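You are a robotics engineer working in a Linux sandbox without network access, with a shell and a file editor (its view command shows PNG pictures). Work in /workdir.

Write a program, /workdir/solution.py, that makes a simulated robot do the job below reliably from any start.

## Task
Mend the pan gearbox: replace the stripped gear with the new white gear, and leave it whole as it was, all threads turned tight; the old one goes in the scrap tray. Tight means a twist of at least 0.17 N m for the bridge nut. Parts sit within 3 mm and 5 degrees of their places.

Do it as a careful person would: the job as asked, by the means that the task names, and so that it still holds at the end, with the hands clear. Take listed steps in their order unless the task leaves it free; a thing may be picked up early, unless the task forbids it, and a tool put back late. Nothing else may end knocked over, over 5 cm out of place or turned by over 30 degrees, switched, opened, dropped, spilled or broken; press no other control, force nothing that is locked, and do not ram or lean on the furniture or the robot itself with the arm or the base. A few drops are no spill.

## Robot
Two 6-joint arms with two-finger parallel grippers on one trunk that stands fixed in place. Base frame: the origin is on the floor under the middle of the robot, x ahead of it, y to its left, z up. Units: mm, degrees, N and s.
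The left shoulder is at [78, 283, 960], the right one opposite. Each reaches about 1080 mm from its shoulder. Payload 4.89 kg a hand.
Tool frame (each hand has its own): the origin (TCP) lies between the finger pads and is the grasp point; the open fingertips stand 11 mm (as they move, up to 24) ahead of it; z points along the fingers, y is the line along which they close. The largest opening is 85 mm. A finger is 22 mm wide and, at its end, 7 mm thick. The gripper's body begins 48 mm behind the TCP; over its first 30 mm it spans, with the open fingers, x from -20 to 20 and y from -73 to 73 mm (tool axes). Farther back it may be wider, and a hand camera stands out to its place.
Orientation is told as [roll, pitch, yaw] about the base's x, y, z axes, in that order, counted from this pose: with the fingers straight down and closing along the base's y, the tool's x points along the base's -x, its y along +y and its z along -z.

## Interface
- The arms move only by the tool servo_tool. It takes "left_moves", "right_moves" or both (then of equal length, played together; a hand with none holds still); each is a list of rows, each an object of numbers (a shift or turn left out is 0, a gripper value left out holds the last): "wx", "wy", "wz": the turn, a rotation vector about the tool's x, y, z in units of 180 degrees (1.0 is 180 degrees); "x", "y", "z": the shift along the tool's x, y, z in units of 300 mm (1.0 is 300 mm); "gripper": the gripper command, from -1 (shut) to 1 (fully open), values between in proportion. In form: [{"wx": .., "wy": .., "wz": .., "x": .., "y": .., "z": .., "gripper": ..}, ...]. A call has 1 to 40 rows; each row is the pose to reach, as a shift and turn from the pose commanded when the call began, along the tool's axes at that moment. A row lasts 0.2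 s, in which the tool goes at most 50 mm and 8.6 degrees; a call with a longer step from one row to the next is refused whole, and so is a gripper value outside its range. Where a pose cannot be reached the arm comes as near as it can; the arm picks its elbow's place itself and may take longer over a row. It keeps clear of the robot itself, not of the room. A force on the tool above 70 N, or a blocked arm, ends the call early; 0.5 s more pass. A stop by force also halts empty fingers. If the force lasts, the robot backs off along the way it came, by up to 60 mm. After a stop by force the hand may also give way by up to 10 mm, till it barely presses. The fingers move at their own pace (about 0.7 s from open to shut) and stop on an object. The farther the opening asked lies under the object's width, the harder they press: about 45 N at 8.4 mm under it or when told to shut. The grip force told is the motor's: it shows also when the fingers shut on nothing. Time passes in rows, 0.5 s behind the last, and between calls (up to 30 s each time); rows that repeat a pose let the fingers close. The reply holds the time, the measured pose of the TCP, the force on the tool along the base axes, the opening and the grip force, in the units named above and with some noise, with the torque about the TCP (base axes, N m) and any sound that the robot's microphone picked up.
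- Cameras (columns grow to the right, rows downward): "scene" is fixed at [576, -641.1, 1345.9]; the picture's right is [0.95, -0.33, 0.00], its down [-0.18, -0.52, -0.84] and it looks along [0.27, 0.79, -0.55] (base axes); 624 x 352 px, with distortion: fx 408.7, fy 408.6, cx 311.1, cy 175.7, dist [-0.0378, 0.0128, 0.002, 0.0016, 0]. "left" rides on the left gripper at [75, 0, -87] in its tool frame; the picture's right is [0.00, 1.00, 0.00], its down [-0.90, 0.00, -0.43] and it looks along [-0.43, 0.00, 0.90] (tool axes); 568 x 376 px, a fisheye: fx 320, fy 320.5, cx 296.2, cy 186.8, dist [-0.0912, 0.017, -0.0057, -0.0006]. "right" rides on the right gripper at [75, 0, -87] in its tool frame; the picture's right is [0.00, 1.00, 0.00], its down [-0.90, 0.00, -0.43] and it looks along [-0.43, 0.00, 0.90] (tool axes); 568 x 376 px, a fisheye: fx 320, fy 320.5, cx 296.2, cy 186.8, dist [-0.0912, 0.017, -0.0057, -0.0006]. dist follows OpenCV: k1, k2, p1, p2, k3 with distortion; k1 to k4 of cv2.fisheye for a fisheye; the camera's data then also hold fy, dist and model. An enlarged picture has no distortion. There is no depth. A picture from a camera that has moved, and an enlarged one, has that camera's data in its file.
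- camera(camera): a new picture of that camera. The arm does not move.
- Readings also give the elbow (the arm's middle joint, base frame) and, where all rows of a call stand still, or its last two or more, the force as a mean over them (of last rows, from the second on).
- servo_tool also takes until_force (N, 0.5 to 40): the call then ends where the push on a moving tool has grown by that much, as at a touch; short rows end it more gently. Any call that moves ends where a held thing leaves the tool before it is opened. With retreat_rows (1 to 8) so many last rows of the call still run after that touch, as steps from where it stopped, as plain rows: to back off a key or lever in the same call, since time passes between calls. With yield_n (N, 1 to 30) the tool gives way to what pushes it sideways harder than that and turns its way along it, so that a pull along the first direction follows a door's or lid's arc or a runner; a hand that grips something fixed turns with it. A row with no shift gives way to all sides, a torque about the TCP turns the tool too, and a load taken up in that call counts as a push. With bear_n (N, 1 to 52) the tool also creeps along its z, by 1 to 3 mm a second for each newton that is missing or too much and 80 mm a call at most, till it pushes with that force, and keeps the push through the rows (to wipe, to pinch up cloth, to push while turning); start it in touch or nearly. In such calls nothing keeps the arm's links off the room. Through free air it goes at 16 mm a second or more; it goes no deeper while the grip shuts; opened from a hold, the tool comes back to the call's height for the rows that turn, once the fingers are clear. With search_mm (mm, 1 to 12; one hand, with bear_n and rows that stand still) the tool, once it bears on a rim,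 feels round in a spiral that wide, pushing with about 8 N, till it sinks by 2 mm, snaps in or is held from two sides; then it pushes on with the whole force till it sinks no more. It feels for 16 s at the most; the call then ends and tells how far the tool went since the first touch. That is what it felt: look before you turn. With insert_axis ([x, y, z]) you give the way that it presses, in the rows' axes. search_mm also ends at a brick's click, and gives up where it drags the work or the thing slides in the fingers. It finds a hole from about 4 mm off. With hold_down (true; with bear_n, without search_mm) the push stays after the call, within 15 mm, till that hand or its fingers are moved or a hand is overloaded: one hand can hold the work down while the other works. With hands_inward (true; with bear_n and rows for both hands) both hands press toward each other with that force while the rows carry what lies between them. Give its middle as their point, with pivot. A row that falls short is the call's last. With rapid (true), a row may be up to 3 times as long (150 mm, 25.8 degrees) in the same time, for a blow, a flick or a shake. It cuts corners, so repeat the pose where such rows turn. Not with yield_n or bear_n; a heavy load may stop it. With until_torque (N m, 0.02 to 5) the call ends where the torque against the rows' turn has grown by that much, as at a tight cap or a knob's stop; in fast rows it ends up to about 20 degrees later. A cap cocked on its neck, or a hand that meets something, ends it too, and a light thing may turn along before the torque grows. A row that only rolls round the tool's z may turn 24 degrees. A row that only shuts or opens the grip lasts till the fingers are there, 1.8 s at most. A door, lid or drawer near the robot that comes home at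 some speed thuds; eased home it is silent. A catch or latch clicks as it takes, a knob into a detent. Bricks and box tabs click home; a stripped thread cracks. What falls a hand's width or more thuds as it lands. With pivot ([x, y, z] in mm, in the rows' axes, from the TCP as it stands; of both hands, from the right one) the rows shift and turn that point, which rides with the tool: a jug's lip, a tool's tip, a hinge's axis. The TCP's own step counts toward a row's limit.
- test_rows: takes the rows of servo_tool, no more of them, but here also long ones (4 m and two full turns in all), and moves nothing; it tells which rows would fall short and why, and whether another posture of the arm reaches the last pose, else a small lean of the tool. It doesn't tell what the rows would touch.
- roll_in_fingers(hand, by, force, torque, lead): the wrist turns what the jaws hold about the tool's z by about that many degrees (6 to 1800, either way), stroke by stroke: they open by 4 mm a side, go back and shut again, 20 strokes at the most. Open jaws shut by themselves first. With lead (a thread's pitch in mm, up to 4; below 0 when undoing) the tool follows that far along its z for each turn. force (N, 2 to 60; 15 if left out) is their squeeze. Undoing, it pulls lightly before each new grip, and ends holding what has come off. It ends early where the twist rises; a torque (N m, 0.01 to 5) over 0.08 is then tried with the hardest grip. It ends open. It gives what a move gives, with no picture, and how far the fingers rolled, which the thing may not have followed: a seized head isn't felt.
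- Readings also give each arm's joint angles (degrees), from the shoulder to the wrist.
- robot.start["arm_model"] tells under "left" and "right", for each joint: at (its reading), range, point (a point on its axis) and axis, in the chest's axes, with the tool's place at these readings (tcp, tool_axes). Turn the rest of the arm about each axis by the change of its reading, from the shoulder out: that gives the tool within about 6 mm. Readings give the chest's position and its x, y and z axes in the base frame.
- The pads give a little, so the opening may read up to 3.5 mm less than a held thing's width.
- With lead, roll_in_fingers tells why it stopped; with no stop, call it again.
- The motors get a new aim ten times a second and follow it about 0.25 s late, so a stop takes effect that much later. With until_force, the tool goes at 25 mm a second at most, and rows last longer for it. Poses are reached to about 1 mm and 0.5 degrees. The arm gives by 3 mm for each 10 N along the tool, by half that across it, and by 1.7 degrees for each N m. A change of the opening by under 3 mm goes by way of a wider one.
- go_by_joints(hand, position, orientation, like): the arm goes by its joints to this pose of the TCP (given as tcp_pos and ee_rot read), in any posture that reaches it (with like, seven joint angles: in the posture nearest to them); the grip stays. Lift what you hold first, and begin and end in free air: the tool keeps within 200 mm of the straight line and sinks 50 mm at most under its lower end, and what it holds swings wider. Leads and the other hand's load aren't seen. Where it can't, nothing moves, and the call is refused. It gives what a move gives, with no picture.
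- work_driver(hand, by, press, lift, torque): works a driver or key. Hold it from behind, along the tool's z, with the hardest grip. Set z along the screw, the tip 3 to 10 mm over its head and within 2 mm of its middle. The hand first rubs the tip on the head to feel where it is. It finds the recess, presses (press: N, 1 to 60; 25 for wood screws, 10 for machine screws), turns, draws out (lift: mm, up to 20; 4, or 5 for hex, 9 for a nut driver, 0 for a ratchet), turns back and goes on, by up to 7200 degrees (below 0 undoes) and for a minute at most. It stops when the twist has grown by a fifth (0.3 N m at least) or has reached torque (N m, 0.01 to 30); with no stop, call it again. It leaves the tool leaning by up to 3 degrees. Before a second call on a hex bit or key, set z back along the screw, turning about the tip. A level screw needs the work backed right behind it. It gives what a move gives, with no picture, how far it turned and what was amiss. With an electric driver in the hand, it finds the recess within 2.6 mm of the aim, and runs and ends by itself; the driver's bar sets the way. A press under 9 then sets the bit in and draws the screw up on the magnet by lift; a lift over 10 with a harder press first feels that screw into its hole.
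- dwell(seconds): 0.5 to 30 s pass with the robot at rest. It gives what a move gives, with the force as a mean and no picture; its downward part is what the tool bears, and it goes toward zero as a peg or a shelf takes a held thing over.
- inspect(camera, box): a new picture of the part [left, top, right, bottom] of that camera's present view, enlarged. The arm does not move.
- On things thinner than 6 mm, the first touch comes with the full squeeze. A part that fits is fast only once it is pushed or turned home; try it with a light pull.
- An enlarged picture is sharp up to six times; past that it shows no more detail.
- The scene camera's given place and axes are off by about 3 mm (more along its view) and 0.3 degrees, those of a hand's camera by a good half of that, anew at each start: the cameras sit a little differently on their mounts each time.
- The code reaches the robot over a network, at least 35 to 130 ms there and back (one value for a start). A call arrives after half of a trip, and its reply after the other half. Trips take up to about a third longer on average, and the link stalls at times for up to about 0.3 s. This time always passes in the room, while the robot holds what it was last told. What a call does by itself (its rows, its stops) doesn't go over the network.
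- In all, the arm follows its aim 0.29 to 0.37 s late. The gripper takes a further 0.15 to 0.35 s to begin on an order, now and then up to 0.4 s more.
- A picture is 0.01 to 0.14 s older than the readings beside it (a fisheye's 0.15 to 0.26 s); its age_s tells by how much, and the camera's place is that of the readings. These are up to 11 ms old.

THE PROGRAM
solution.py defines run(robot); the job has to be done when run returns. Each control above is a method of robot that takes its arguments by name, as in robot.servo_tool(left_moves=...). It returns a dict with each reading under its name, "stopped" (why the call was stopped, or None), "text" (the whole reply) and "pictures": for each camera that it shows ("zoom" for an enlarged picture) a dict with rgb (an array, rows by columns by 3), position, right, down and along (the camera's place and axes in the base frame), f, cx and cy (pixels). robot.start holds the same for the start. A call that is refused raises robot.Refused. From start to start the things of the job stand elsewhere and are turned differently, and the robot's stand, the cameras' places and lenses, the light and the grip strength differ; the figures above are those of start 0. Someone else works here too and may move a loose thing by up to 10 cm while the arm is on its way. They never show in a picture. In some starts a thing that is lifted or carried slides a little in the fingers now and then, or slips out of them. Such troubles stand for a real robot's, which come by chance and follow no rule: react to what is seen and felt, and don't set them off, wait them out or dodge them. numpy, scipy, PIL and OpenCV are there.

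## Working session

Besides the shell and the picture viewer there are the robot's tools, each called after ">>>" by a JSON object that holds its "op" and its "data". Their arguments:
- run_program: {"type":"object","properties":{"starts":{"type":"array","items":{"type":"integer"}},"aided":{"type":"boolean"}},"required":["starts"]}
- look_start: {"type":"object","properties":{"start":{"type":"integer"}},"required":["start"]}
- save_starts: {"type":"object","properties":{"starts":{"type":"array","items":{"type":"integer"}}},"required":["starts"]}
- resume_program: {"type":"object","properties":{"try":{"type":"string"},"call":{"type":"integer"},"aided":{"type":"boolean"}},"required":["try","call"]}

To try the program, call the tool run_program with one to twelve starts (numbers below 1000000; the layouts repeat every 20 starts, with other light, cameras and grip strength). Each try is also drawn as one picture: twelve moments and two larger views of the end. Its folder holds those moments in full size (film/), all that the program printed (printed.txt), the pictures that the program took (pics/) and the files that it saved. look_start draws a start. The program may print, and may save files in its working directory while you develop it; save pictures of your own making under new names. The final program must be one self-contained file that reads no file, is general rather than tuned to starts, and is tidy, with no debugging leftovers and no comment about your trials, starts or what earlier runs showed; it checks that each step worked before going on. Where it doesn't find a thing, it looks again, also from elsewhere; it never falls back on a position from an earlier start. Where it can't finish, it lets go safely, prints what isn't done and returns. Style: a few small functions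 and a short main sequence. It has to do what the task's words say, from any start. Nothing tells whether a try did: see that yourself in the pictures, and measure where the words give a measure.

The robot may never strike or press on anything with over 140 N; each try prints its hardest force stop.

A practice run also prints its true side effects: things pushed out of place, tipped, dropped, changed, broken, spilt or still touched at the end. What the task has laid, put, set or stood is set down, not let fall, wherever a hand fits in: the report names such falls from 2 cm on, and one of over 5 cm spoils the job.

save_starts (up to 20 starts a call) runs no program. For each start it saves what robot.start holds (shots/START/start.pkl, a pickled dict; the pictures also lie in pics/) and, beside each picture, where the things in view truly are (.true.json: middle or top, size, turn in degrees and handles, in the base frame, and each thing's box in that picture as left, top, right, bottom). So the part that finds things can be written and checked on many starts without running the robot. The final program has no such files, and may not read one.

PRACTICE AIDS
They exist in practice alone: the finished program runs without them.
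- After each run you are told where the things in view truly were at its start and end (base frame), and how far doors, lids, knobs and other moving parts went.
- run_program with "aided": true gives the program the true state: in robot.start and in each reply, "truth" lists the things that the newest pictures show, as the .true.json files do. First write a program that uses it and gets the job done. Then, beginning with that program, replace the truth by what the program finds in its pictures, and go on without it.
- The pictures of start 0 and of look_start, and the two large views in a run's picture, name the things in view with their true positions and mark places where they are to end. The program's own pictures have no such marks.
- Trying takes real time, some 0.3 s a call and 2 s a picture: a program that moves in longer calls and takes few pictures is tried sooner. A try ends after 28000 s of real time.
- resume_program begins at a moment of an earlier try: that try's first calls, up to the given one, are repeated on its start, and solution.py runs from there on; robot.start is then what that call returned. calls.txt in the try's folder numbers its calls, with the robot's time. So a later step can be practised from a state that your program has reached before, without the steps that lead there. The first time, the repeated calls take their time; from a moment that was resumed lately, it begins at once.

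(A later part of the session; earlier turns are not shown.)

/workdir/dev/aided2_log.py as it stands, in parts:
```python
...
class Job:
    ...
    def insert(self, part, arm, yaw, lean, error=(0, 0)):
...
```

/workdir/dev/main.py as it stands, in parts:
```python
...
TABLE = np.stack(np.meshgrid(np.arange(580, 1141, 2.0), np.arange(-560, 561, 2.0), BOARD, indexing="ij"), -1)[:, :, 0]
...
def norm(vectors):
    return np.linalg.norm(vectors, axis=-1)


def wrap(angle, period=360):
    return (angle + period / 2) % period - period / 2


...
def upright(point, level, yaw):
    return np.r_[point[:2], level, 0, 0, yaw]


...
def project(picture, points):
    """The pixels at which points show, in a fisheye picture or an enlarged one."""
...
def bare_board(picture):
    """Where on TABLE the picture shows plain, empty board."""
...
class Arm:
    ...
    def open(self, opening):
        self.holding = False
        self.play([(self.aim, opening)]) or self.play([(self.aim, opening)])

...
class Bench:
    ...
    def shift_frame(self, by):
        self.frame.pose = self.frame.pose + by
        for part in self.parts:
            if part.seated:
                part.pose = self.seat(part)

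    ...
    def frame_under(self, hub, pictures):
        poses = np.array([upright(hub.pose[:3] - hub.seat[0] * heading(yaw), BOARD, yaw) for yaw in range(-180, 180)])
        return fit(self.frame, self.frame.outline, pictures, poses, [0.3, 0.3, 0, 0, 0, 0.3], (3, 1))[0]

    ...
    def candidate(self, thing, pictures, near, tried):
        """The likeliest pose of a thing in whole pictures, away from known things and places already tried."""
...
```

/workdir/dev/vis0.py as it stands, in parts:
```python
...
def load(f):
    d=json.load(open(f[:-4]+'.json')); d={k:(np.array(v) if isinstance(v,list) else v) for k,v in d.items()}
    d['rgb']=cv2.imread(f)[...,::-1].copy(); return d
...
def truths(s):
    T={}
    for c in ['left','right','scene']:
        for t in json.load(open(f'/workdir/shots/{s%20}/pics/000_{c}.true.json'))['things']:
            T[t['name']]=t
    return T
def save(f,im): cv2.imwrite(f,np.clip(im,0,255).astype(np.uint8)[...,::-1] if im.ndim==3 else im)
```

```bash
cd /workdir; sed -n 800,900p dev/main.py; cat dev/mock.py; cat dev/data.py; cat dev/vis0.py; cat dev/aided2_log.py | head -60
```

```text
            raise Mishap(f"the {target.name} has been moved")
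        if norm(arm.aim - above) > 1:
            arm.move(above)
    part.pose = pose
    if pose[2] < DECK:
        set_down(arm, arm.at(point, put), 40 if tilted else 18)
    elif part.name == "bridge nut":
        screw_on(arm, part, arm.at(point, put))
    else:
        push_on(arm, part, arm.at(point, put))
    arm.open(opening)
    arm.move(raised(arm.aim, 25), rest=2)
    bench.confirm(part)
    part.seated = bench.sits(part)


def recover(bench, part):
    """After a mishap: put down what is still in the hand and find the part again."""
    arm = bench.arm
    near = arm.pinch
    if arm.holding:
        part.pose = upright(near, BOARD, 0)
        near = bench.free_spot(part, part.pose)
        angles = np.r_[arm.aim[3:5], near[5]] if abs(arm.aim[4]) < 5 else arm.aim[3:]
        arm.rise()
        arm.move(arm.at(np.r_[near[:2], TRAVEL], angles))
        set_down(arm, arm.at(pinch_point(part, near), angles), 40)
    arm.open(float(arm.read("opening")) + 12)
    bench.search(part, near)
    part.seated = bench.sits(part) and (part.seated or part.name not in ("bridge nut", "turntable hub"))


def bring(bench, part, target=None):
    """Bring a part to its seat in the gearbox, into the tray or, with no target, off the gearbox onto the table."""
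    mishaps = []
    while len(mishaps) < 8:
        try:
            carry(bench, part, target, 6 * len(mishaps))
            mishaps.append("it does not get there")
        except Mishap as mishap:
            mishaps.append(mishap)
            while True:
                try:
                    recover(bench, part)
                    break
                except Mishap as again:
                    mishaps.append(again)
                    if len(mishaps) > 8:
                        raise
        if target is bench.frame and part.seated or target is None and part.pose[2] < DECK - 15:
            return
        if target is bench.tray and target.gap(part.pose[:3]) < 0 and part.pose[2] < TRAY_FLOOR + 3:
            return
    raise Stuck(f"the {part.name}: {mishaps[-1]}")


def run(robot):
    bench = Bench(robot)
    white, stripped, *rest = bench.parts
    steps = ([(f"take off the {part.name}", part, None) for part in reversed(rest)]
             + [("scrap the stripped gear", stripped, bench.tray)]
             + [(f"fit the {part.name}", part, bench.frame) for part in (white, *rest)])
    try:
        bench.survey()
        while steps:
            bring(bench, *steps[0][1:])
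            del steps[0]
    except (Stuck, Mishap, robot.Refused) as reason:
        print(f"Stopped ({reason}). Not done: {', '.join(step[0] for step in steps)}.")
    for arm in bench.arms:
        arm.park()
import sys,pickle,json,glob,numpy as np,runpy
sys.path.insert(0,'/workdir/dev')
from vis0 import load
from scipy.spatial.transform import Rotation as Rot
D=np.diag([-1.,1,-1])
class Mock:
    class Refused(Exception): pass
    def __init__(s,n):
        s.n=n; s.start=pickle.load(open(f'shots/{n}/start.pkl','rb'))
        s.T=[t for c in('left','right','scene') for t in json.load(open(f'shots/{n}/pics/000_{c}.true.json'))['things']]
        s.start['truth']=s.T; s.r=dict(s.start); s.calls=0
    def camera(s,camera):
        return dict(truth=s.T,pictures={camera:load(sorted(glob.glob(f'runs/006_start{s.n}/pics/*_{camera}.png'))[1])})
    def inspect(s,camera,box):
        assert 0<=box[0]<box[2]<=568 and 0<=box[1]<box[3]<=376,box
        return dict(truth=s.T)
    def servo_tool(s,**k):
        s.r=dict(s.r); s.calls+=1
        for side in('left','right'):
            rows=k.get(side+'_moves')
            if rows:
                assert len(rows)<=40,len(rows)
                R=Rot.from_euler('xyz',s.r[side+'_ee_rot'],degrees=True).as_matrix()@D
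                d0,w0=np.zeros(3),Rot.identity()
                for r in rows:
                    d=np.array([r[c] for c in 'xyz'])*300; w=Rot.from_rotvec([r['w'+c]*np.pi for c in 'xyz'])
                    v=(w0.inv()*w).as_rotvec(degrees=True)
                    assert np.linalg.norm(d-d0)<=50 and np.linalg.norm(v)<=(24 if np.hypot(*v[:2])<.01 else 8.6),(d-d0,v)
                    assert abs(r.get('gripper',0))<=1
                    d0,w0=d,w
                s.r[side+'_tcp_pos']=list(s.r[side+'_tcp_pos']+R@d); s.r[side+'_ee_rot']=list(Rot.from_matrix(R@w.as_matrix()@D).as_euler('xyz',degrees=True))
                s.r['time']+=0.8+0.2*len(rows)
        return s.r
if __name__=='__main__':
    import io,contextlib
    for n in [0,2,4,6,11,12,13,14]:
        m=Mock(n); o=io.StringIO()
        try:
            with contextlib.redirect_stdout(o): runpy.run_path(sys.argv[1])['run'](m)
        except Exception: 
            import traceback; traceback.print_exc(-2)
        print(n,m.calls,round(m.r['time']),' '.join(l.split()[2][:3]+':'+l.split(']')[1].split()[0][0]+l.split(']')[1].split()[2] for l in o.getvalue().split('\n') if l.startswith('==')))
import sys,glob,re,pickle,os; sys.path.insert(0,'/workdir/dev')
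from vis0 import load,save
from vis1 import *
np.set_printoptions(suppress=True,precision=2,linewidth=200)
C=np.array([[0,1,0.],[-.9028,0,-.43],[-.43,0,.9028]]).T
def toolcam(p): return dict(p,right=C[:,0],down=C[:,1],along=C[:,2],position=np.array([75,0,-87.]))
def toolR(p): return np.c_[p['right'],p['down'],p['along']]@C.T
def calib(d): return {s:fit(pads(),[toolcam(load(f)) for f in sorted(glob.glob(f'{d}/pics/*_{s}.png'))[:2]],np.zeros((1,6)),[1.2,1.2,1.2,0,0,0])[0][:3] for s in('left','right')}
def fixed(f,e):
    p=load(f); p['position']=p['position']-toolR(p)@e; p['file']=f; return p
if __name__=='__main__':
    D=[]
    for d in sorted(glob.glob('runs/008_*')):
        E=calib(d); files=sorted(glob.glob(d+'/pics/*.png'))[5:]; i=0; last=''
        for l in open(d+'/log.txt'):
            if l.startswith('=='): side=l.split(']')[1].split()[0]; name=l[8:].split(' [')[0]; n=0
            if l.strip().startswith('truth'):
                T=eval(l.strip()[6:]); f=files[i]; i+=1; p=fixed(f,E[side])
                want=name if 'zoom' in f else 'gearbox frame'
                T=[t for t in T if t[0]==want]
                if 'zoom' in f: n+=1
                if not T: continue
                t=min(T,key=lambda t:np.linalg.norm(project(p,np.array(t[1]))-284)); k=KIND[want]
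                D.append(dict(file=f,e=E[side],name=want,kind=k,pose=np.r_[t[1][:2],t[1][2]-HALF[k],0,0,t[2]],tilt=t[3],stage=['','pick','held','seated'][n] if 'zoom' in f else 'raw'))
        assert i==len(files),(i,len(files))
    pickle.dump(D,open('dev/d8.pkl','wb')); print(len(D))
import numpy as np, cv2, json, glob
def load(f):
    d=json.load(open(f[:-4]+'.json')); d={k:(np.array(v) if isinstance(v,list) else v) for k,v in d.items()}
    d['rgb']=cv2.imread(f)[...,::-1].copy(); return d
def project(pic,P):
    d=np.asarray(P,float)-pic['position']
    x,y,z=(d@pic[k] for k in ('right','down','along'))
    m=pic.get('model')
    if m=='fisheye':
        r=np.hypot(x,y)+1e-9; t=np.arctan2(r,z); k=pic['dist']
        s=t*(1+k[0]*t**2+k[1]*t**4+k[2]*t**6+k[3]*t**8)/r; x,y=x*s,y*s
    else:
        x,y=x/z,y/z
        if m=='radial':
            k1,k2,p1,p2,k3=pic['dist']; r=x*x+y*y; s=1+k1*r+k2*r*r+k3*r**3
            x,y=x*s+2*p1*x*y+p2*(r+2*x*x),y*s+p1*(r+2*y*y)+2*p2*x*y
    return np.stack([pic['cx']+pic['f']*x,pic['cy']+pic.get('fy',pic['f'])*y],-1)
def plan(pic,c,half,res,yaw=0):
    hx,hy=np.broadcast_to(half,2)
    X,Y=np.meshgrid(np.arange(-hx,hx+1e-6,res),np.arange(-hy,hy+1e-6,res),indexing='ij')
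    a=np.radians(yaw); X,Y=X*np.cos(a)-Y*np.sin(a),X*np.sin(a)+Y*np.cos(a)
    P=np.stack([X+c[0],Y+c[1],0*X+c[2]],-1)
    q=project(pic,P).astype(np.float32)
    return cv2.remap(pic['rgb'],q[...,0],q[...,1],cv2.INTER_LINEAR),P
def truths(s):
    T={}
    for c in ['left','right','scene']:
        for t in json.load(open(f'/workdir/shots/{s%20}/pics/000_{c}.true.json'))['things']:
            T[t['name']]=t
    return T
def save(f,im): cv2.imwrite(f,np.clip(im,0,255).astype(np.uint8)[...,::-1] if im.ndim==3 else im)
from dataclasses import dataclass
import numpy as np, time, cv2
from scipy import ndimage as ni
from scipy.spatial.transform import Rotation

BOARD = 749.0
TRAVEL = 872.0
UP = np.array([0.0, 0.0, 1.0])

@dataclass(eq=False)
class Part:
    name: str
    width: float
    height: float
    tip: float
    along: float
    seat: float
    entry: float
    turn: float
    pose: np.ndarray = None

def heading(yaw):
    return np.array([np.cos(np.radians(yaw)), np.sin(np.radians(yaw)), 0.0])
def axes(angles):
    return Rotation.from_euler("xyz", angles, degrees=True).as_matrix() @ np.diag([-1.0, 1.0, -1.0])
def project(pic,P):
    d=np.asarray(P,float)-pic['position']
    x,y,z=(d@pic[k] for k in ('right','down','along'))
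    r=np.hypot(x,y)+1e-9; t=np.arctan2(r,z); k=pic['dist']
    s=t*(1+k[0]*t**2+k[1]*t**4+k[2]*t**6+k[3]*t**8)/r
    return np.stack([pic['cx']+pic['f']*x*s,pic['cy']+pic['fy']*y*s],-1)

def tool_pose(part, foot, yaw, lean):
    angles = np.array([0.0, -lean, yaw])
    ahead = 57 * np.sqrt(1 - (part.width / 114 - 0.078) ** 2) - 33
    edge = foot[:3] + UP * (part.tip + 5 * np.sin(np.radians(lean)))
    return np.r_[edge - axes(angles) @ [min(6, 0.4 * lean), 0, ahead], angles]

class Arm:
    def __init__(self, robot, side):
        self.robot, self.side, self.reply = robot, side, robot.start
        self.sign = 1 if side == "left" else -1
        pic = robot.start['pictures'][side]; R = axes(self.pose[3:])
        self.lens = pic
        self.aim, self.doubt = self.pose, np.zeros(6)
        self.mount = R.T @ np.c_[pic['right'], pic['down'], pic['along'], pic['position'] - self.pose[:3]]
    def read(self, key):
        return np.array(self.reply[f"{self.side}_{key}"])
    @property
    def pose(self):
        return np.r_[self.read("tcp_pos"), self.read("ee_rot")]
    def show(s, tag):
        print(f'{tag:12s}', s.side[0], s.reply['time'], s.pose, (s.pose - s.aim)[:3].round(1), 'F', s.read('wrist_force'), 'T', s.read('torque'), s.read('opening'), s.read('finger_force'),
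              [l[:150] for l in s.reply['text'].split('\n') if not l.startswith(('left', 'right', 'chest', 'time'))])
    def spare(self, pose):
        R = axes(pose[3:])
        wrist = pose[:3] - 242 * R[:, 2] - [60, 420 * self.sign, 960]
        way = np.degrees(np.arctan2(wrist[1], wrist[0]) + self.sign * np.arcsin(134 / np.hypot(*wrist[:2])))
        link = np.cross(R[:, 2], heading(way + 90))
        wrist = wrist - 100 * link / np.linalg.norm(link)
```

View /workdir/start0/pics/000_scene.png

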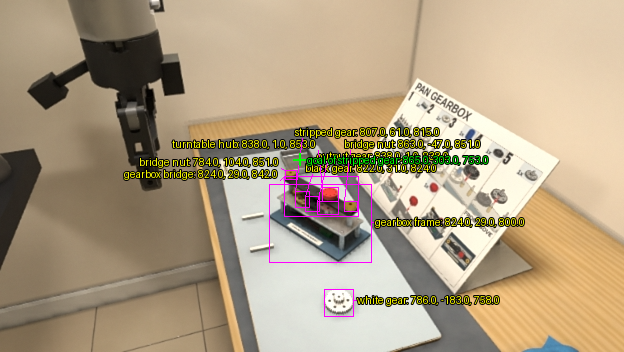

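```bash
cd /workdir; ls runs/008_start0 | head -20; ls runs/008_start0/pics | head -20; cat runs/008_start0/pics/002_left.json; head -c 1500 shots/0/pics/000_left.true.json; ls shots/0 shots/0/pics; head -20 runs/008_start0/calls.txt
```

```text
calls.txt
film
film.png
log.txt
pics
printed.txt
solution.py
000_left.json
000_left.png
000_right.json
000_right.png
000_scene.json
000_scene.png
002_left.json
002_left.png
004_right.json
004_right.png
009_zoom.json
009_zoom.png
020_left.json
020_left.png
032_zoom.json
032_zoom.png
062_right.json
062_right.png
072_zoom.json
072_zoom.png
{"position": [610.6, 199.5, 1171.9], "right": [-0.0036, 1.0, 0.0013], "down": [0.8158, 0.0022, 0.5784], "along": [0.5784, 0.003, -0.8157], "f": 320.0, "cx": 296.2, "cy": 186.8, "fy": 320.5, "dist": [-0.0912, 0.017, -0.0057, -0.0006], "model": "fisheye", "age_s": 0.157}{"time_s": 0.0, "things": [{"name": "gearbox frame", "centre": [824.0, 29.0, 800.0], "size": [210.0, 110.0, 102.0], "yaw": -62.0, "tilt": 0, "foot_top_z": [749.0, 851.0], "box": [83, 221, 167, 307]}, {"name": "white gear", "centre": [786.0, -183.0, 758.0], "size": [49.0, 48.0, 18.0], "yaw": -17.0, "tilt": 0, "foot_top_z": [749.0, 767.0], "box": [49, 229, 68, 252]}, {"name": "black gear", "centre": [822.0, 31.0, 824.0], "size": [49.0, 48.0, 18.0], "yaw": -62.0, "tilt": 0, "foot_top_z": [815.0, 833.0], "box": [109, 273, 129, 289]}, {"name": "output gear", "centre": [838.0, 1.0, 838.0], "size": [49.0, 48.0, 29.0], "yaw": -62.0, "tilt": 0, "foot_top_z": [824.0, 853.0], "box": [98, 280, 117, 296]}, {"name": "gearbox bridge", "centre": [824.0, 29.0, 842.0], "size": [194.0, 30.0, 5.0], "yaw": -62.0, "tilt": 0, "foot_top_z": [839.0, 844.0], "box": [84, 276, 129, 311]}, {"name": "bridge nut", "centre": [784.0, 104.0, 851.0], "size": [25.0, 25.0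, 14.0], "yaw": -62.0, "tilt": 0, "foot_top_z": [844.0, 858.0]}, {"name": "bridge nut", "centre": [863.0, -47.0, 851.0], "size": [25.0, 25.0, 14.0], "yaw": -62.0, "tilt": 0, "foot_top_z": [844.0, 858.0]}, {"name": "turntable hub", "centre": [838.0, 1.0, 853.0], "size": [34.0, 34.0, 16.0], "yaw": -62.0, "tilt": 0, "foot_top_z": [845.0, 861.0], "box": [96, 294, 109, 306]}, {"name": "stripped gear", "centre": [807.0, 61.0, 815.0], "size": [49.0, 48.0, 18.0], "yaw": -62.0, "tilt": 0, "foot_top_z": [806.0, 824.0], "box": [120, 265, 135, 280]}, {"nameshots/0:
pics
start.pkl

shots/0/pics:
000_left.json
000_left.png
000_left.true.json
000_right.json
000_right.png
000_right.true.json
000_scene.json
000_scene.png
000_scene.true.json
1 2.3 s servo_tool
2 2.4 s camera
3 4.4 s servo_tool
4 4.4 s camera
5 6.7 s servo_tool
6 9.2 s servo_tool
7 10.5 s servo_tool
8 10.5 s inspect
9 11.7 s servo_tool
10 12.8 s servo_tool
11 13.8 s servo_tool
12 14.9 s servo_tool
13 17.2 s servo_tool
14 18.7 s servo_tool
15 20.0 s servo_tool
16 21.1 s servo_tool
17 21.2 s camera
18 23.0 s servo_tool
19 24.7 s servo_tool
20 27.0 s servo_tool
```

```bash
cd /workdir; cat > dev/t_survey.py <<'E'
import sys,glob,time; sys.path.insert(0,'/workdir/dev')
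import numpy as np, pickle
from vis0 import load,save,truths
import main as M
from main import *
np.set_printoptions(suppress=True,precision=1,linewidth=200)
class R: pass
dirs=sorted(glob.glob('runs/006_*'))+sorted(glob.glob('runs/008_*'))
for d in dirs[int(sys.argv[1])::2]:
    n=int(d.split('start')[1]); T=truths(n)
    r=R(); r.start=pickle.load(open(f'shots/{n%20}/start.pkl','rb'))
    b=Bench(r)
    pics=[load(sorted(glob.glob(f'{d}/pics/*_{s}.png'))[1]) for s in('left','right')]
    t0=time.process_time()
    b.room = 2 * ndimage.distance_transform_edt(bare_board(pics[0]) | bare_board(pics[1])) + 4
    middle = TABLE[b.room > 4].mean(0)
    white,*built,hub=b.parts
    def err(p,name):
        t=T.get(name)
        return (np.r_[p[:2]-t['centre'][:2],p[2:5],wrap(p[5]-t['yaw'],180)]) if t else p
    hub.pose=b.candidate(hub,pics,middle,[]); e1=err(hub.pose,'turntable hub')
    hub.pose=upright(np.array(T['turntable hub']['centre']),845,0)
    b.frame.pose=b.frame_under(hub,pics); e2=err(b.frame.pose,'gearbox frame')
    for p in (*built,hub): p.seated=True
    b.shift_frame(0)
    b.tray.pose=b.candidate(b.tray,pics,middle,[]); e3=err(b.tray.pose,'scrap tray')
    white.pose=b.candidate(white,pics,middle,[]); e4=err(white.pose,'white gear')
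    print(d,e1[:5],e2[[0,1,5]],e3[[0,1,5]],e4[:5],round(time.process_time()-t0,1),flush=True)
E
export OMP_NUM_THREADS=1; (python dev/t_survey.py 0 > /tmp/a0 2>&1 & python dev/t_survey.py 1 > /tmp/a1 2>&1; wait); cat /tmp/a0 /tmp/a1
```

```text
runs/006_start0 [ -3.2  -0.  847.7  -3.4  -8.7] [-5.6  0.2 -0.4] [859.8 304.2 -92.7] [102.2 470.7 772.3   1.9  55. ] 7.3
runs/006_start12 [  0.2  -3.4 843.9   0.2  -0.7] [-3.5 -3.9 -0. ] [878.8 249.3 -92.2] [ -0.3  -2.5 747.9  -0.5  -1.1] 5.1
runs/006_start14 [  0.   -1.4 841.6   4.6   3.6] [ 2.4 -4.6 -0.6] [  90.4 -522.1    1.1] [  0.7  -1.7 748.8   0.   -2.9] 5.1
runs/006_start4 [ -1.7  -0.1 841.1   1.3  -7.4] [-4.8  1.1  0.2] [1009.4  137.4   87.3] [ 85.7 139.7 766.3   0.5  49.2] 5.3
runs/008_start0 [ -3.2  -0.2 847.4  -4.3  -6.4] [-5.1 -0.2 -0.3] [860.2 303.9  87.3] [ 115.7  483.6  766.5   -3.2 -124.5] 4.6
runs/008_start12 [  0.4  -3.1 843.7   1.3  -0.9] [-3.5 -4.  -0.1] [878.8 249.3  87.8] [  54.4   19.4  765.2    3.5 -131.8] 4.4
runs/008_start26 [ -2.2  -2.1 842.8  -5.3  -2.5] [-2.2 -1.3  0.3] [-5.2 -2.5  0.4] [  60.3  493.   775.1   -3.2 -123. ] 5.5
runs/008_start34 [  0.9  -0.  845.7  -1.7  -5.5] [ 0.2 -1.1 -0.6] [  90.8 -529.7    1.2] [  1.7   0.1 748.   -3.   -7.2] 5.7
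runs/006_start11 [  0.6  -1.2 839.2   1.7  -1.7] [-2.4 -3.1 -0.4] [-3.1 -3.2  0. ] [ -30.7  433.3  768.5   22.3 -117.5] 7.3
runs/006_start13 [ -0.9   0.8 840.5   4.8   0.7] [-1.9 -1.2  0.9] [-8.2 -3.1 -0.3] [ -3.7  -0.4 746.6   3.2  12.7] 4.5
runs/006_start2 [  2.6  -2.  841.8  -0.5   0.2] [1.4 0.8 0.5] [-1.3 -5.9  0.6] [-271.8  -25.3  772.5    2.6   80.8] 6.0
runs/006_start6 [ -0.5  -2.1 841.3   0.  -10.5] [-5.7 -0.4  0.1] [-7.2 -2.1 -0.1] [-190.7  493.9  773.5    2.3   88.1] 5.6
runs/008_start11 [  0.3  -1.7 838.8   1.6  -1.6] [-2.4 -2.5 -0.4] [-3.1 -2.8 -0.1] [ 105.4  461.2  770.1  -10.2 -130.7] 4.6
runs/008_start14 [  1.1  -0.8 841.8   8.1   0.7] [ 2.4 -4.4 -0.5] [  90.4 -542.7    0.7] [  0.2  -1.3 749.8   1.7  -3.4] 4.5
runs/008_start31 [ -1.8   1.4 842.7   2.2  -5. ] [-5.1  1.4 -0.2] [-5.5  2.4 -0.1] [ 92.1 501.4 771.6   0.2  47.8] 4.5
runs/008_start6 [ -1.6  -2.6 841.6  -2.4  -6.7] [-3.8 -3.6 -0.1] [-7.2 -2.2 -0.3] [150.8 333.  771.7  -2.4  48. ] 5.5
```

```bash
cd /workdir; python dev/mont.py /tmp/m.png 2 runs/006_start0/pics/002_left.png runs/006_start0/pics/006_right.png runs/006_start14/pics/002_left.png runs/006_start14/pics/006_right.png runs/006_start4/pics/002_left.png runs/006_start4/pics/006_right.png; ROT=180 python dev/mont.py /tmp/m.png 2 runs/006_start0/pics/002_left.png runs/006_start0/pics/006_right.png runs/006_start14/pics/002_left.png runs/006_start14/pics/006_right.png runs/006_start4/pics/002_left.png runs/006_start4/pics/006_right.png; cat dev/mont.py; cat dev/vis1.py | tail -40
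```

```text
import sys
from PIL import Image,ImageDraw
out,cols=sys.argv[1],int(sys.argv[2]); fs=sys.argv[3:]
import os
ims=[Image.open(f).convert("RGB").rotate(int(os.environ.get("ROT",0))) for f in fs]
w=max(i.width for i in ims);h=max(i.height for i in ims)
W=Image.new('RGB',(w*cols,h*((len(ims)+cols-1)//cols)))
for i,im in enumerate(ims):
    ImageDraw.Draw(im).text((2,2),fs[i][-40:],fill=(255,0,255)); W.paste(im,(w*(i%cols),h*(i//cols)))
if W.width>1800: W=W.resize((1800,W.height*1800//W.width),Image.LANCZOS)
W.save(out)
def cog(radius, low, high, count):
    return np.r_[teeth(radius, high, count), teeth(radius, low, count, -1), wall(radius, [(low + high) / 2], count // 2, FACE)]

def plate(length, width, z, count, corner=0):
    x, y = length / 2, width / 2
    return np.vstack([np.r_[line((corner - x, s * y, z), (x - corner, s * y, z), count), line((s * x, corner - y, z), (s * x, y - corner, z), count // 2)] for s in (-1, 1)])
O = np.zeros((1, 3))
MODELS = dict(
    hub=(lambda r, lo, hr, hh: np.r_[drum(r, lo, 16), holes(hr * heading(np.arange(8) * 45 + 22.5 * 0), hh, lo, 16, 6)], [17, 6, 12, 1.2]),
    nut=(lambda r, lo, h, rw: np.r_[ring(r, 14, 36), ring(r, lo, 24, -1), wall(rw, [lo + 2.5, 11.5], 24, (0, 2)), holes(O, h, 0, 14, 16)], [12.2, 4, 3, 12]),
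    collar=(lambda r, hi, h: np.r_[drum(r, 0, hi), holes(O, h, 0, hi, 16)], [6.25, 14.5, 2.9]),
    gear=(lambda r, d, hr, hh, p, b: np.r_[cog(r, 0, d, 42), holes(hr * heading(np.arange(6) * 60), hh, 0, d), cog(p, d, 18, 14), holes(O, b, 0, 18, 12)], [23.7, 8, 15, 2.7, 8.5, 2.8]),
    output=(lambda r, d, hr, hh, b, bz, s: np.r_[cog(r, 0, d, 42), holes(hr * heading(np.arange(6) * 60), hh, 0, d), ring(b, bz, 16), ring(s - .5, 29, 10), wall(s, [18, 22, 26], 36, CONTOUR)], [23.7, 8, 15, 2.7, 8.3, 14.5, 4]),
    bridge=(lambda l, w, a, b, c, d: np.vstack([plate(l, w, 5, 20, 8)] + [holes([(u, 0, 0)], r, 0, 5) for u, r in ((-85, a), (-36.2, b), (-2.6, c), (31, d), (85, a))]), [194, 30, 3.5, 3, 3, 4.5]),
    frame=(lambda l, w, bl, bw, bz, sx, sy, sr: np.r_[plate(l, w, 55, 24, 2), plate(bl, bw, bz, 16, 4), np.vstack([ring(sr, 55.5, 6, 1, FACE, (sx * i, sy * j, 0)) for i in (-1, 1) for j in (-1, 1)])], [194, 64, 210, 110, 6, 88, 25, 2.5]))
KIND = {'turntable hub': 'hub', 'bridge nut': 'nut', 'spacer collar': 'collar', 'white gear': 'gear', 'black gear': 'gear', 'stripped gear': 'gear', 'output gear': 'output', 'gearbox bridge': 'bridge', 'gearbox frame': 'frame'}
HALF = dict(hub=8, nut=7, collar=7.3, gear=9, output=14.4, bridge=2.5, frame=51)
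def shape(k): return MODELS[k][0](*MODELS[k][1])

def pads():
    S = []
    for s in (-1, 1):
        y = 42.5 * s
        S += [line((-10, y, -20), (-10, y, 3), 12), line((-4, y, 10.5), (6, y, 10.5), 10), line((10, y + s, 9), (10, y + 6 * s, 9), 12),
              line((12, y + 7.5 * s, -24), (12, y + 7.5 * s, 5), 12)]
    return np.vstack(S)
for k, v in dict(hub=[17, 7.5, 12, 1.2], nut=[12.1, 4, 3.2, 12.3], collar=[6.35, 14.5, 3], gear=[24, 8.5, 16.4, 2.9, 8.6, 2.8], output=[24, 8.5, 16.4, 2.9, 8.9, 15, 3.9],
                 bridge=[193.5, 29.8, 3.4, 3.2, 3.1, 5], frame=[193.5, 66, 210, 108.5, 8, 88, 25, 2.75]).items(): MODELS[k][1][:] = v

def teeth(radius, z, count, side=1):
    out = heading((np.arange(count) + 0.5) * 360 / count)
    return edges(radius * out + z * UP, out, side * UP, FACE)
def cog(radius, low, high, count):
    return np.r_[teeth(radius, high, 2 * count), teeth(radius, low, 2 * count, -1), wall(radius, [(low + high) / 2], count, FACE)]
for k, v in dict(gear=[25.2, 8.2, 16.4, 2.9, 8.4, 2.8], output=[25.2, 8.2, 16.4, 2.9, 8.9, 15, 3.9]).items(): MODELS[k][1][:] = v
HALF['output'] = 14
SKIN = dict(hub=(9, 16), nut=(8, 14), collar=(4.7, 14), gear=(21, 8), output=(21, 8))
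def skin(k):
    if k == 'bridge': return np.array([(u, v, 5) for u in np.linspace(-90, 90, 10) for v in (-9, 9)])
    return SKIN[k][0] * heading(np.arange(12) * 30) + UP * SKIN[k][1]
```

View /tmp/m.png

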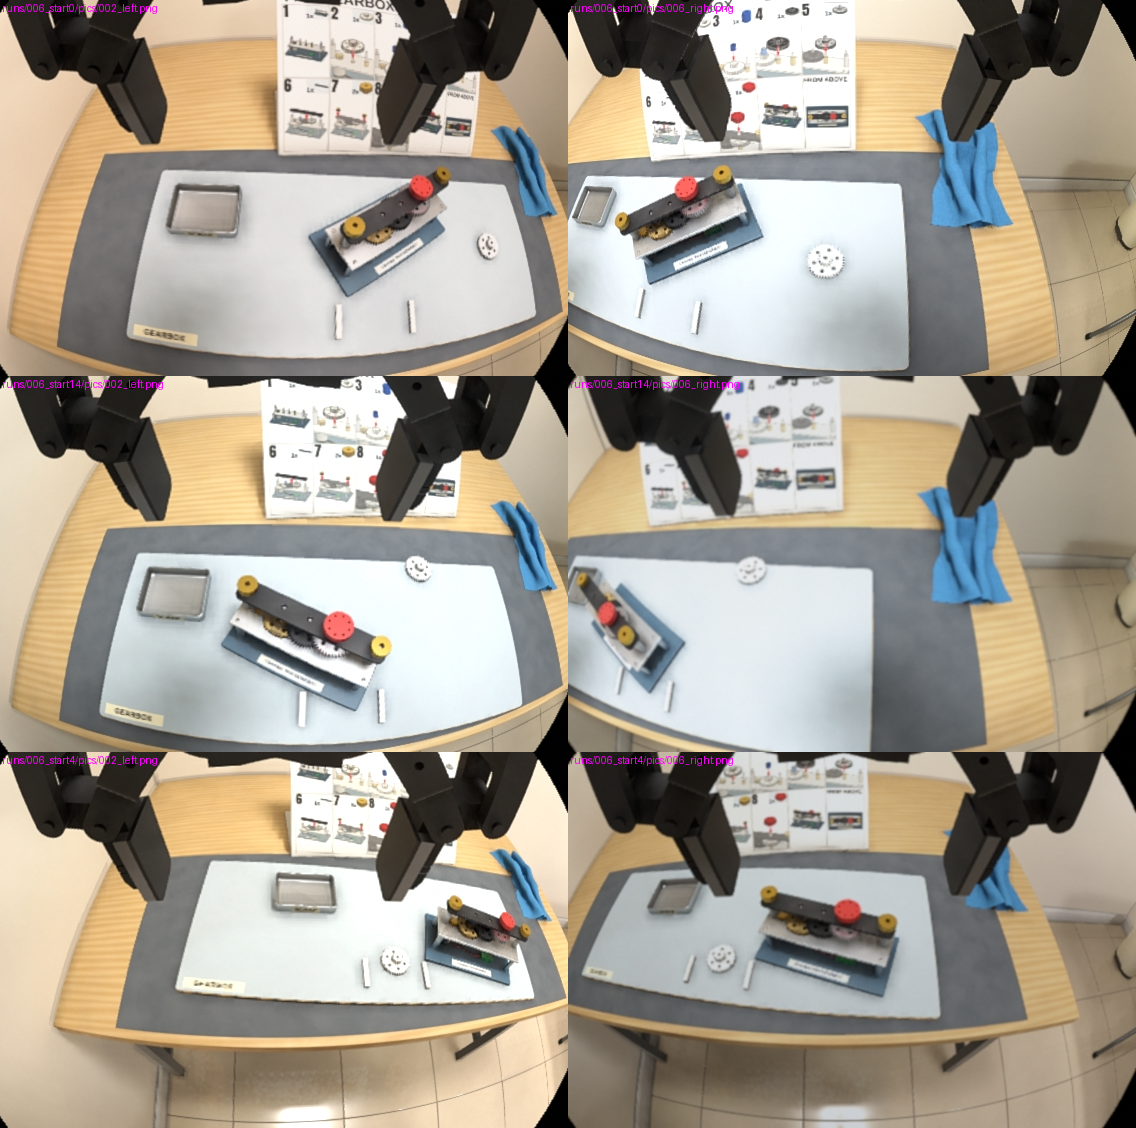

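```bash
cd /workdir; cat > /tmp/t.py <<'E'
import sys,glob,re; sys.path.insert(0,'/workdir/dev')
import numpy as np,cv2
from vis0 import *
import main as M
ims=[]
for d in sorted(glob.glob('runs/008_*')):
    T=None
    for l in open(d+'/log.txt'):
        if l.strip().startswith('truth'):
            for t in eval(l.strip()[6:]):
                if 'tray' in t[0]: T=t
    print(d,T)
    if T is None: continue
    c=np.array(T[1]); 
    fs=[f for f in sorted(glob.glob(d+'/pics/*.png'))[5:] if 'zoom' not in f]
    ps=[load(f) for f in fs]
    p=min(ps,key=lambda p:np.linalg.norm(p['position']-c))
    q=project(p,c); print(q,np.linalg.norm(p['position']-c))
    ims.append(p['rgb'][::-1,::-1])
while len(ims)%3: ims.append(ims[0]*0)
save('/tmp/m.png',np.vstack([np.hstack(ims[i:i+3]) for i in range(0,len(ims),3)]))
E
python /tmp/t.py; grep -h -o '"name": "[^"]*tray[^}]*' shots/*/pics/*.true.json | cut -c1-150 | sort | uniq | head -30
```

```text
runs/008_start0 None
runs/008_start11 None
runs/008_start12 None
runs/008_start14 None
runs/008_start26 None
runs/008_start31 None
runs/008_start34 None
runs/008_start6 None
"name": "scrap tray", "centre": [806.0, 129.0, 759.0], "size": [110.0, 85.0, 20.0], "yaw": 148.0, "tilt": 0, "foot_top_z": [749.0, 769.0], "box": [249
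"name": "scrap tray", "centre": [806.0, 129.0, 759.0], "size": [110.0, 85.0, 20.0], "yaw": 148.0, "tilt": 0, "foot_top_z": [749.0, 769.0], "box": [264
"name": "scrap tray", "centre": [806.0, 129.0, 759.0], "size": [110.0, 85.0, 20.0], "yaw": 148.0, "tilt": 0, "foot_top_z": [749.0, 769.0], "box": [472
"name": "scrap tray", "centre": [809.0, 133.0, 759.0], "size": [110.0, 85.0, 20.0], "yaw": 101.0, "tilt": 0, "foot_top_z": [749.0, 769.0], "box": [241
"name": "scrap tray", "centre": [809.0, 133.0, 759.0], "size": [110.0, 85.0, 20.0], "yaw": 101.0, "tilt": 0, "foot_top_z": [749.0, 769.0], "box": [246
"name": "scrap tray", "centre": [809.0, 133.0, 759.0], "size": [110.0, 85.0, 20.0], "yaw": 101.0, "tilt": 0, "foot_top_z": [749.0, 769.0], "box": [476
"name": "scrap tray", "centre": [836.0, 149.0, 759.0], "size": [110.0, 85.0, 20.0], "yaw": 57.0, "tilt": 0, "foot_top_z": [749.0, 769.0], "box": [184,
"name": "scrap tray", "centre": [836.0, 149.0, 759.0], "size": [110.0, 85.0, 20.0], "yaw": 57.0, "tilt": 0, "foot_top_z": [749.0, 769.0], "box": [263,
"name": "scrap tray", "centre": [836.0, 149.0, 759.0], "size": [110.0, 85.0, 20.0], "yaw": 57.0, "tilt": 0, "foot_top_z": [749.0, 769.0], "box": [457,
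"name": "scrap tray", "centre": [836.0, 363.0, 759.0], "size": [110.0, 85.0, 20.0], "yaw": -80.0, "tilt": 0, "foot_top_z": [749.0, 769.0], "box": [212
"name": "scrap tray", "centre": [836.0, 363.0, 759.0], "size": [110.0, 85.0, 20.0], "yaw": -80.0, "tilt": 0, "foot_top_z": [749.0, 769.0], "box": [245
"name": "scrap tray", "centre": [836.0, 363.0, 759.0], "size": [110.0, 85.0, 20.0], "yaw": -80.0, "tilt": 0, "foot_top_z": [749.0, 769.0], "box": [504
"name": "scrap tray", "centre": [846.0, 257.0, 759.0], "size": [110.0, 85.0, 20.0], "yaw": -90.0, "tilt": 0, "foot_top_z": [749.0, 769.0], "box": [200
"name": "scrap tray", "centre": [846.0, 257.0, 759.0], "size": [110.0, 85.0, 20.0], "yaw": -90.0, "tilt": 0, "foot_top_z": [749.0, 769.0], "box": [251
"name": "scrap tray", "centre": [846.0, 257.0, 759.0], "size": [110.0, 85.0, 20.0], "yaw": -90.0, "tilt": 0, "foot_top_z": [749.0, 769.0], "box": [485
"name": "scrap tray", "centre": [846.0, 355.0, 759.0], "size": [110.0, 85.0, 20.0], "yaw": -92.0, "tilt": 0, "foot_top_z": [749.0, 769.0], "box": [217
"name": "scrap tray", "centre": [846.0, 355.0, 759.0], "size": [110.0, 85.0, 20.0], "yaw": -92.0, "tilt": 0, "foot_top_z": [749.0, 769.0], "box": [271
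"name": "scrap tray", "centre": [846.0, 355.0, 759.0], "size": [110.0, 85.0, 20.0], "yaw": -92.0, "tilt": 0, "foot_top_z": [749.0, 769.0], "box": [452
"name": "scrap tray", "centre": [848.0, 260.0, 759.0], "size": [110.0, 85.0, 20.0], "yaw": -92.0, "tilt": 0, "foot_top_z": [749.0, 769.0], "box": [161
"name": "scrap tray", "centre": [848.0, 260.0, 759.0], "size": [110.0, 85.0, 20.0], "yaw": -92.0, "tilt": 0, "foot_top_z": [749.0, 769.0], "box": [324
"name": "scrap tray", "centre": [848.0, 260.0, 759.0], "size": [110.0, 85.0, 20.0], "yaw": -92.0, "tilt": 0, "foot_top_z": [749.0, 769.0], "box": [448
"name": "scrap tray", "centre": [859.0, 127.0, 759.0], "size": [110.0, 85.0, 20.0], "yaw": -40.0, "tilt": 0, "foot_top_z": [749.0, 769.0], "box": [253
"name": "scrap tray", "centre": [859.0, 127.0, 759.0], "size": [110.0, 85.0, 20.0], "yaw": -40.0, "tilt": 0, "foot_top_z": [749.0, 769.0], "box": [274
"name": "scrap tray", "centre": [859.0, 127.0, 759.0], "size": [110.0, 85.0, 20.0], "yaw": -40.0, "tilt": 0, "foot_top_z": [749.0, 769.0], "box": [501
"name": "scrap tray", "centre": [860.0, 202.0, 759.0], "size": [110.0, 85.0, 20.0], "yaw": -91.0, "tilt": 0, "foot_top_z": [749.0, 769.0], "box": [240
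"name": "scrap tray", "centre": [860.0, 202.0, 759.0], "size": [110.0, 85.0, 20.0], "yaw": -91.0, "tilt": 0, "foot_top_z": [749.0, 769.0], "box": [261
"name": "scrap tray", "centre": [860.0, 202.0, 759.0], "size": [110.0, 85.0, 20.0], "yaw": -91.0, "tilt": 0, "foot_top_z": [749.0, 769.0], "box": [456
"name": "scrap tray", "centre": [865.0, 61.0, 759.0], "size": [110.0, 85.0, 20.0], "yaw": 71.0, "tilt": 0, "foot_top_z": [749.0, 769.0], "box": [181, 
"name": "scrap tray", "centre": [865.0, 61.0, 759.0], "size": [110.0, 85.0, 20.0], "yaw": 71.0, "tilt": 0, "foot_top_z": [749.0, 769.0], "box": [246, 
"name": "scrap tray", "centre": [865.0, 61.0, 759.0], "size": [110.0, 85.0, 20.0], "yaw": 71.0, "tilt": 0, "foot_top_z": [749.0, 769.0], "box": [475, Traceback (most recent call last):
  File "/tmp/t.py", line 21, in <module>
    save('/tmp/m.png',np.vstack([np.hstack(ims[i:i+3]) for i in range(0,len(ims),3)]))
                      ~~~~~~~~~^^^^^^^^^^^^^^^^^^^^^^^^^^^^^^^^^^^^^^^^^^^^^^^^^^^^^^
    return _nx.concatenate(arrs, 0, dtype=dtype, casting=casting)
           ~~~~~~~~~~~~~~~^^^^^^^^^^^^^^^^^^^^^^^^^^^^^^^^^^^^^^^
ValueError: need at least one array to concatenate
```

View /tmp/m.png

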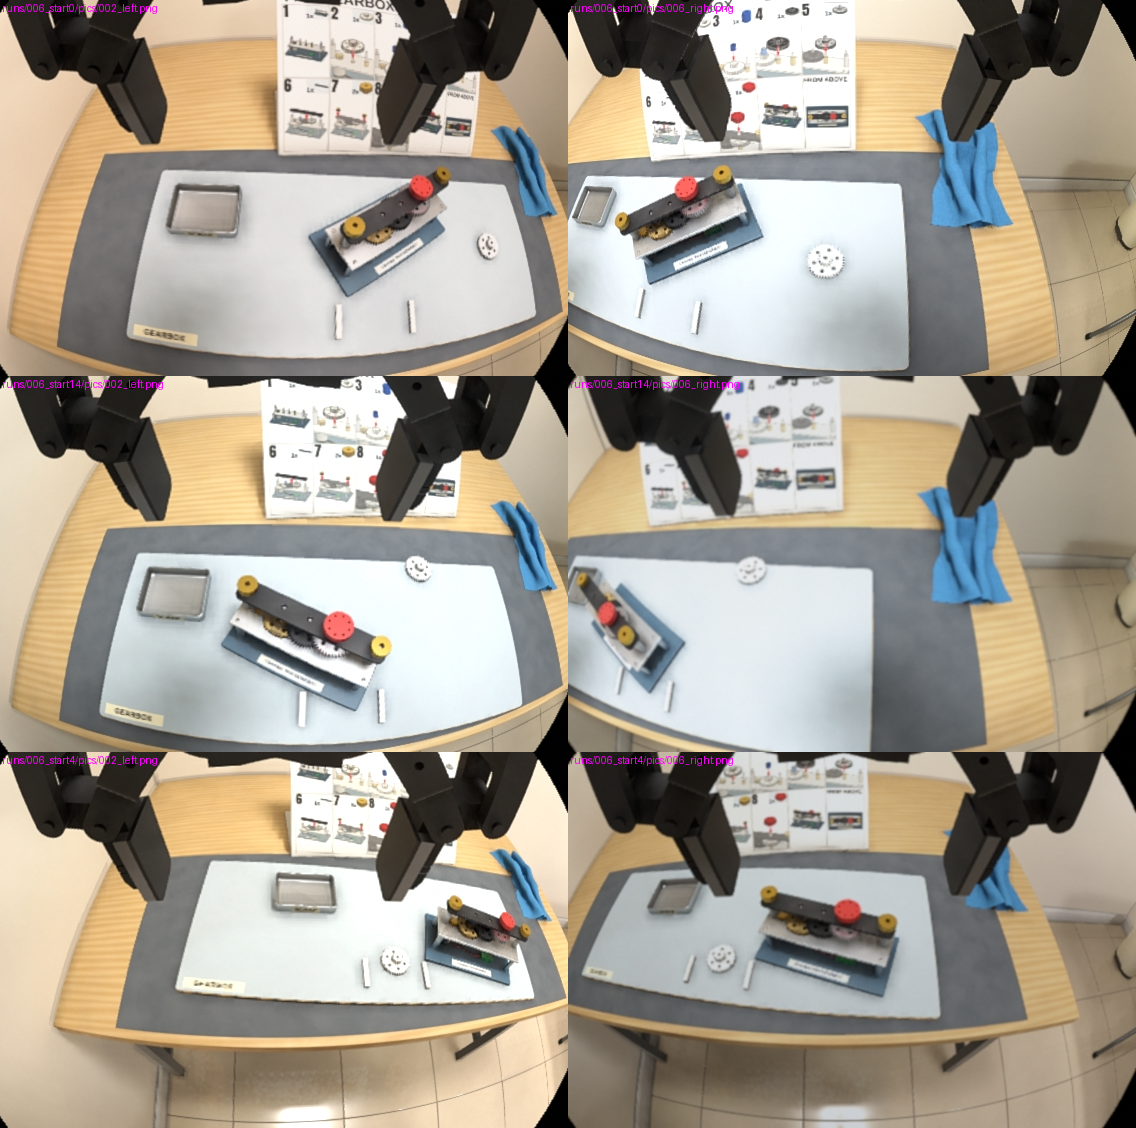

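```bash
cd /workdir; cat > /tmp/t.py <<'E'
import sys,glob,re; sys.path.insert(0,'/workdir/dev')
import numpy as np,cv2
from vis0 import *
ims=[]
for d in sorted(glob.glob('runs/008_*')):
    n=int(d.split('start')[1])%20
    c=np.array({0:(865,303,759),12:(882,252,759)}.get(n) or truths(n)['scrap tray']['centre'],float)
    fs=[f for f in sorted(glob.glob(d+'/pics/*.png'))[5:] if 'zoom' not in f]
    ps=[load(f) for f in fs]
    p=min(ps,key=lambda p:np.linalg.norm(p['position']-c))
    q=project(p,c); print(q,np.linalg.norm(p['position']-c))
    ims.append(p['rgb'][::-1,::-1])
ims=ims[:6]
save('/tmp/m.png',np.vstack([np.hstack(ims[i:i+3]) for i in range(0,len(ims),3)]))
E
python /tmp/t.py
```

```text
[491.71607491 -46.71471153] 296.8421129152668
[150.49060031  54.6750379 ] 220.00077272591562
[205.73340104  44.29821633] 204.81284139428365
[128.49099628  67.8606892 ] 217.72553823564198
[241.88420437 -78.22240344] 220.85271109950176
[341.01668188 -64.79320248] 241.15940786127337
[341.97269132 -29.42752258] 206.2966310922212
[120.24844719   7.76645011] 237.11168254643206
```

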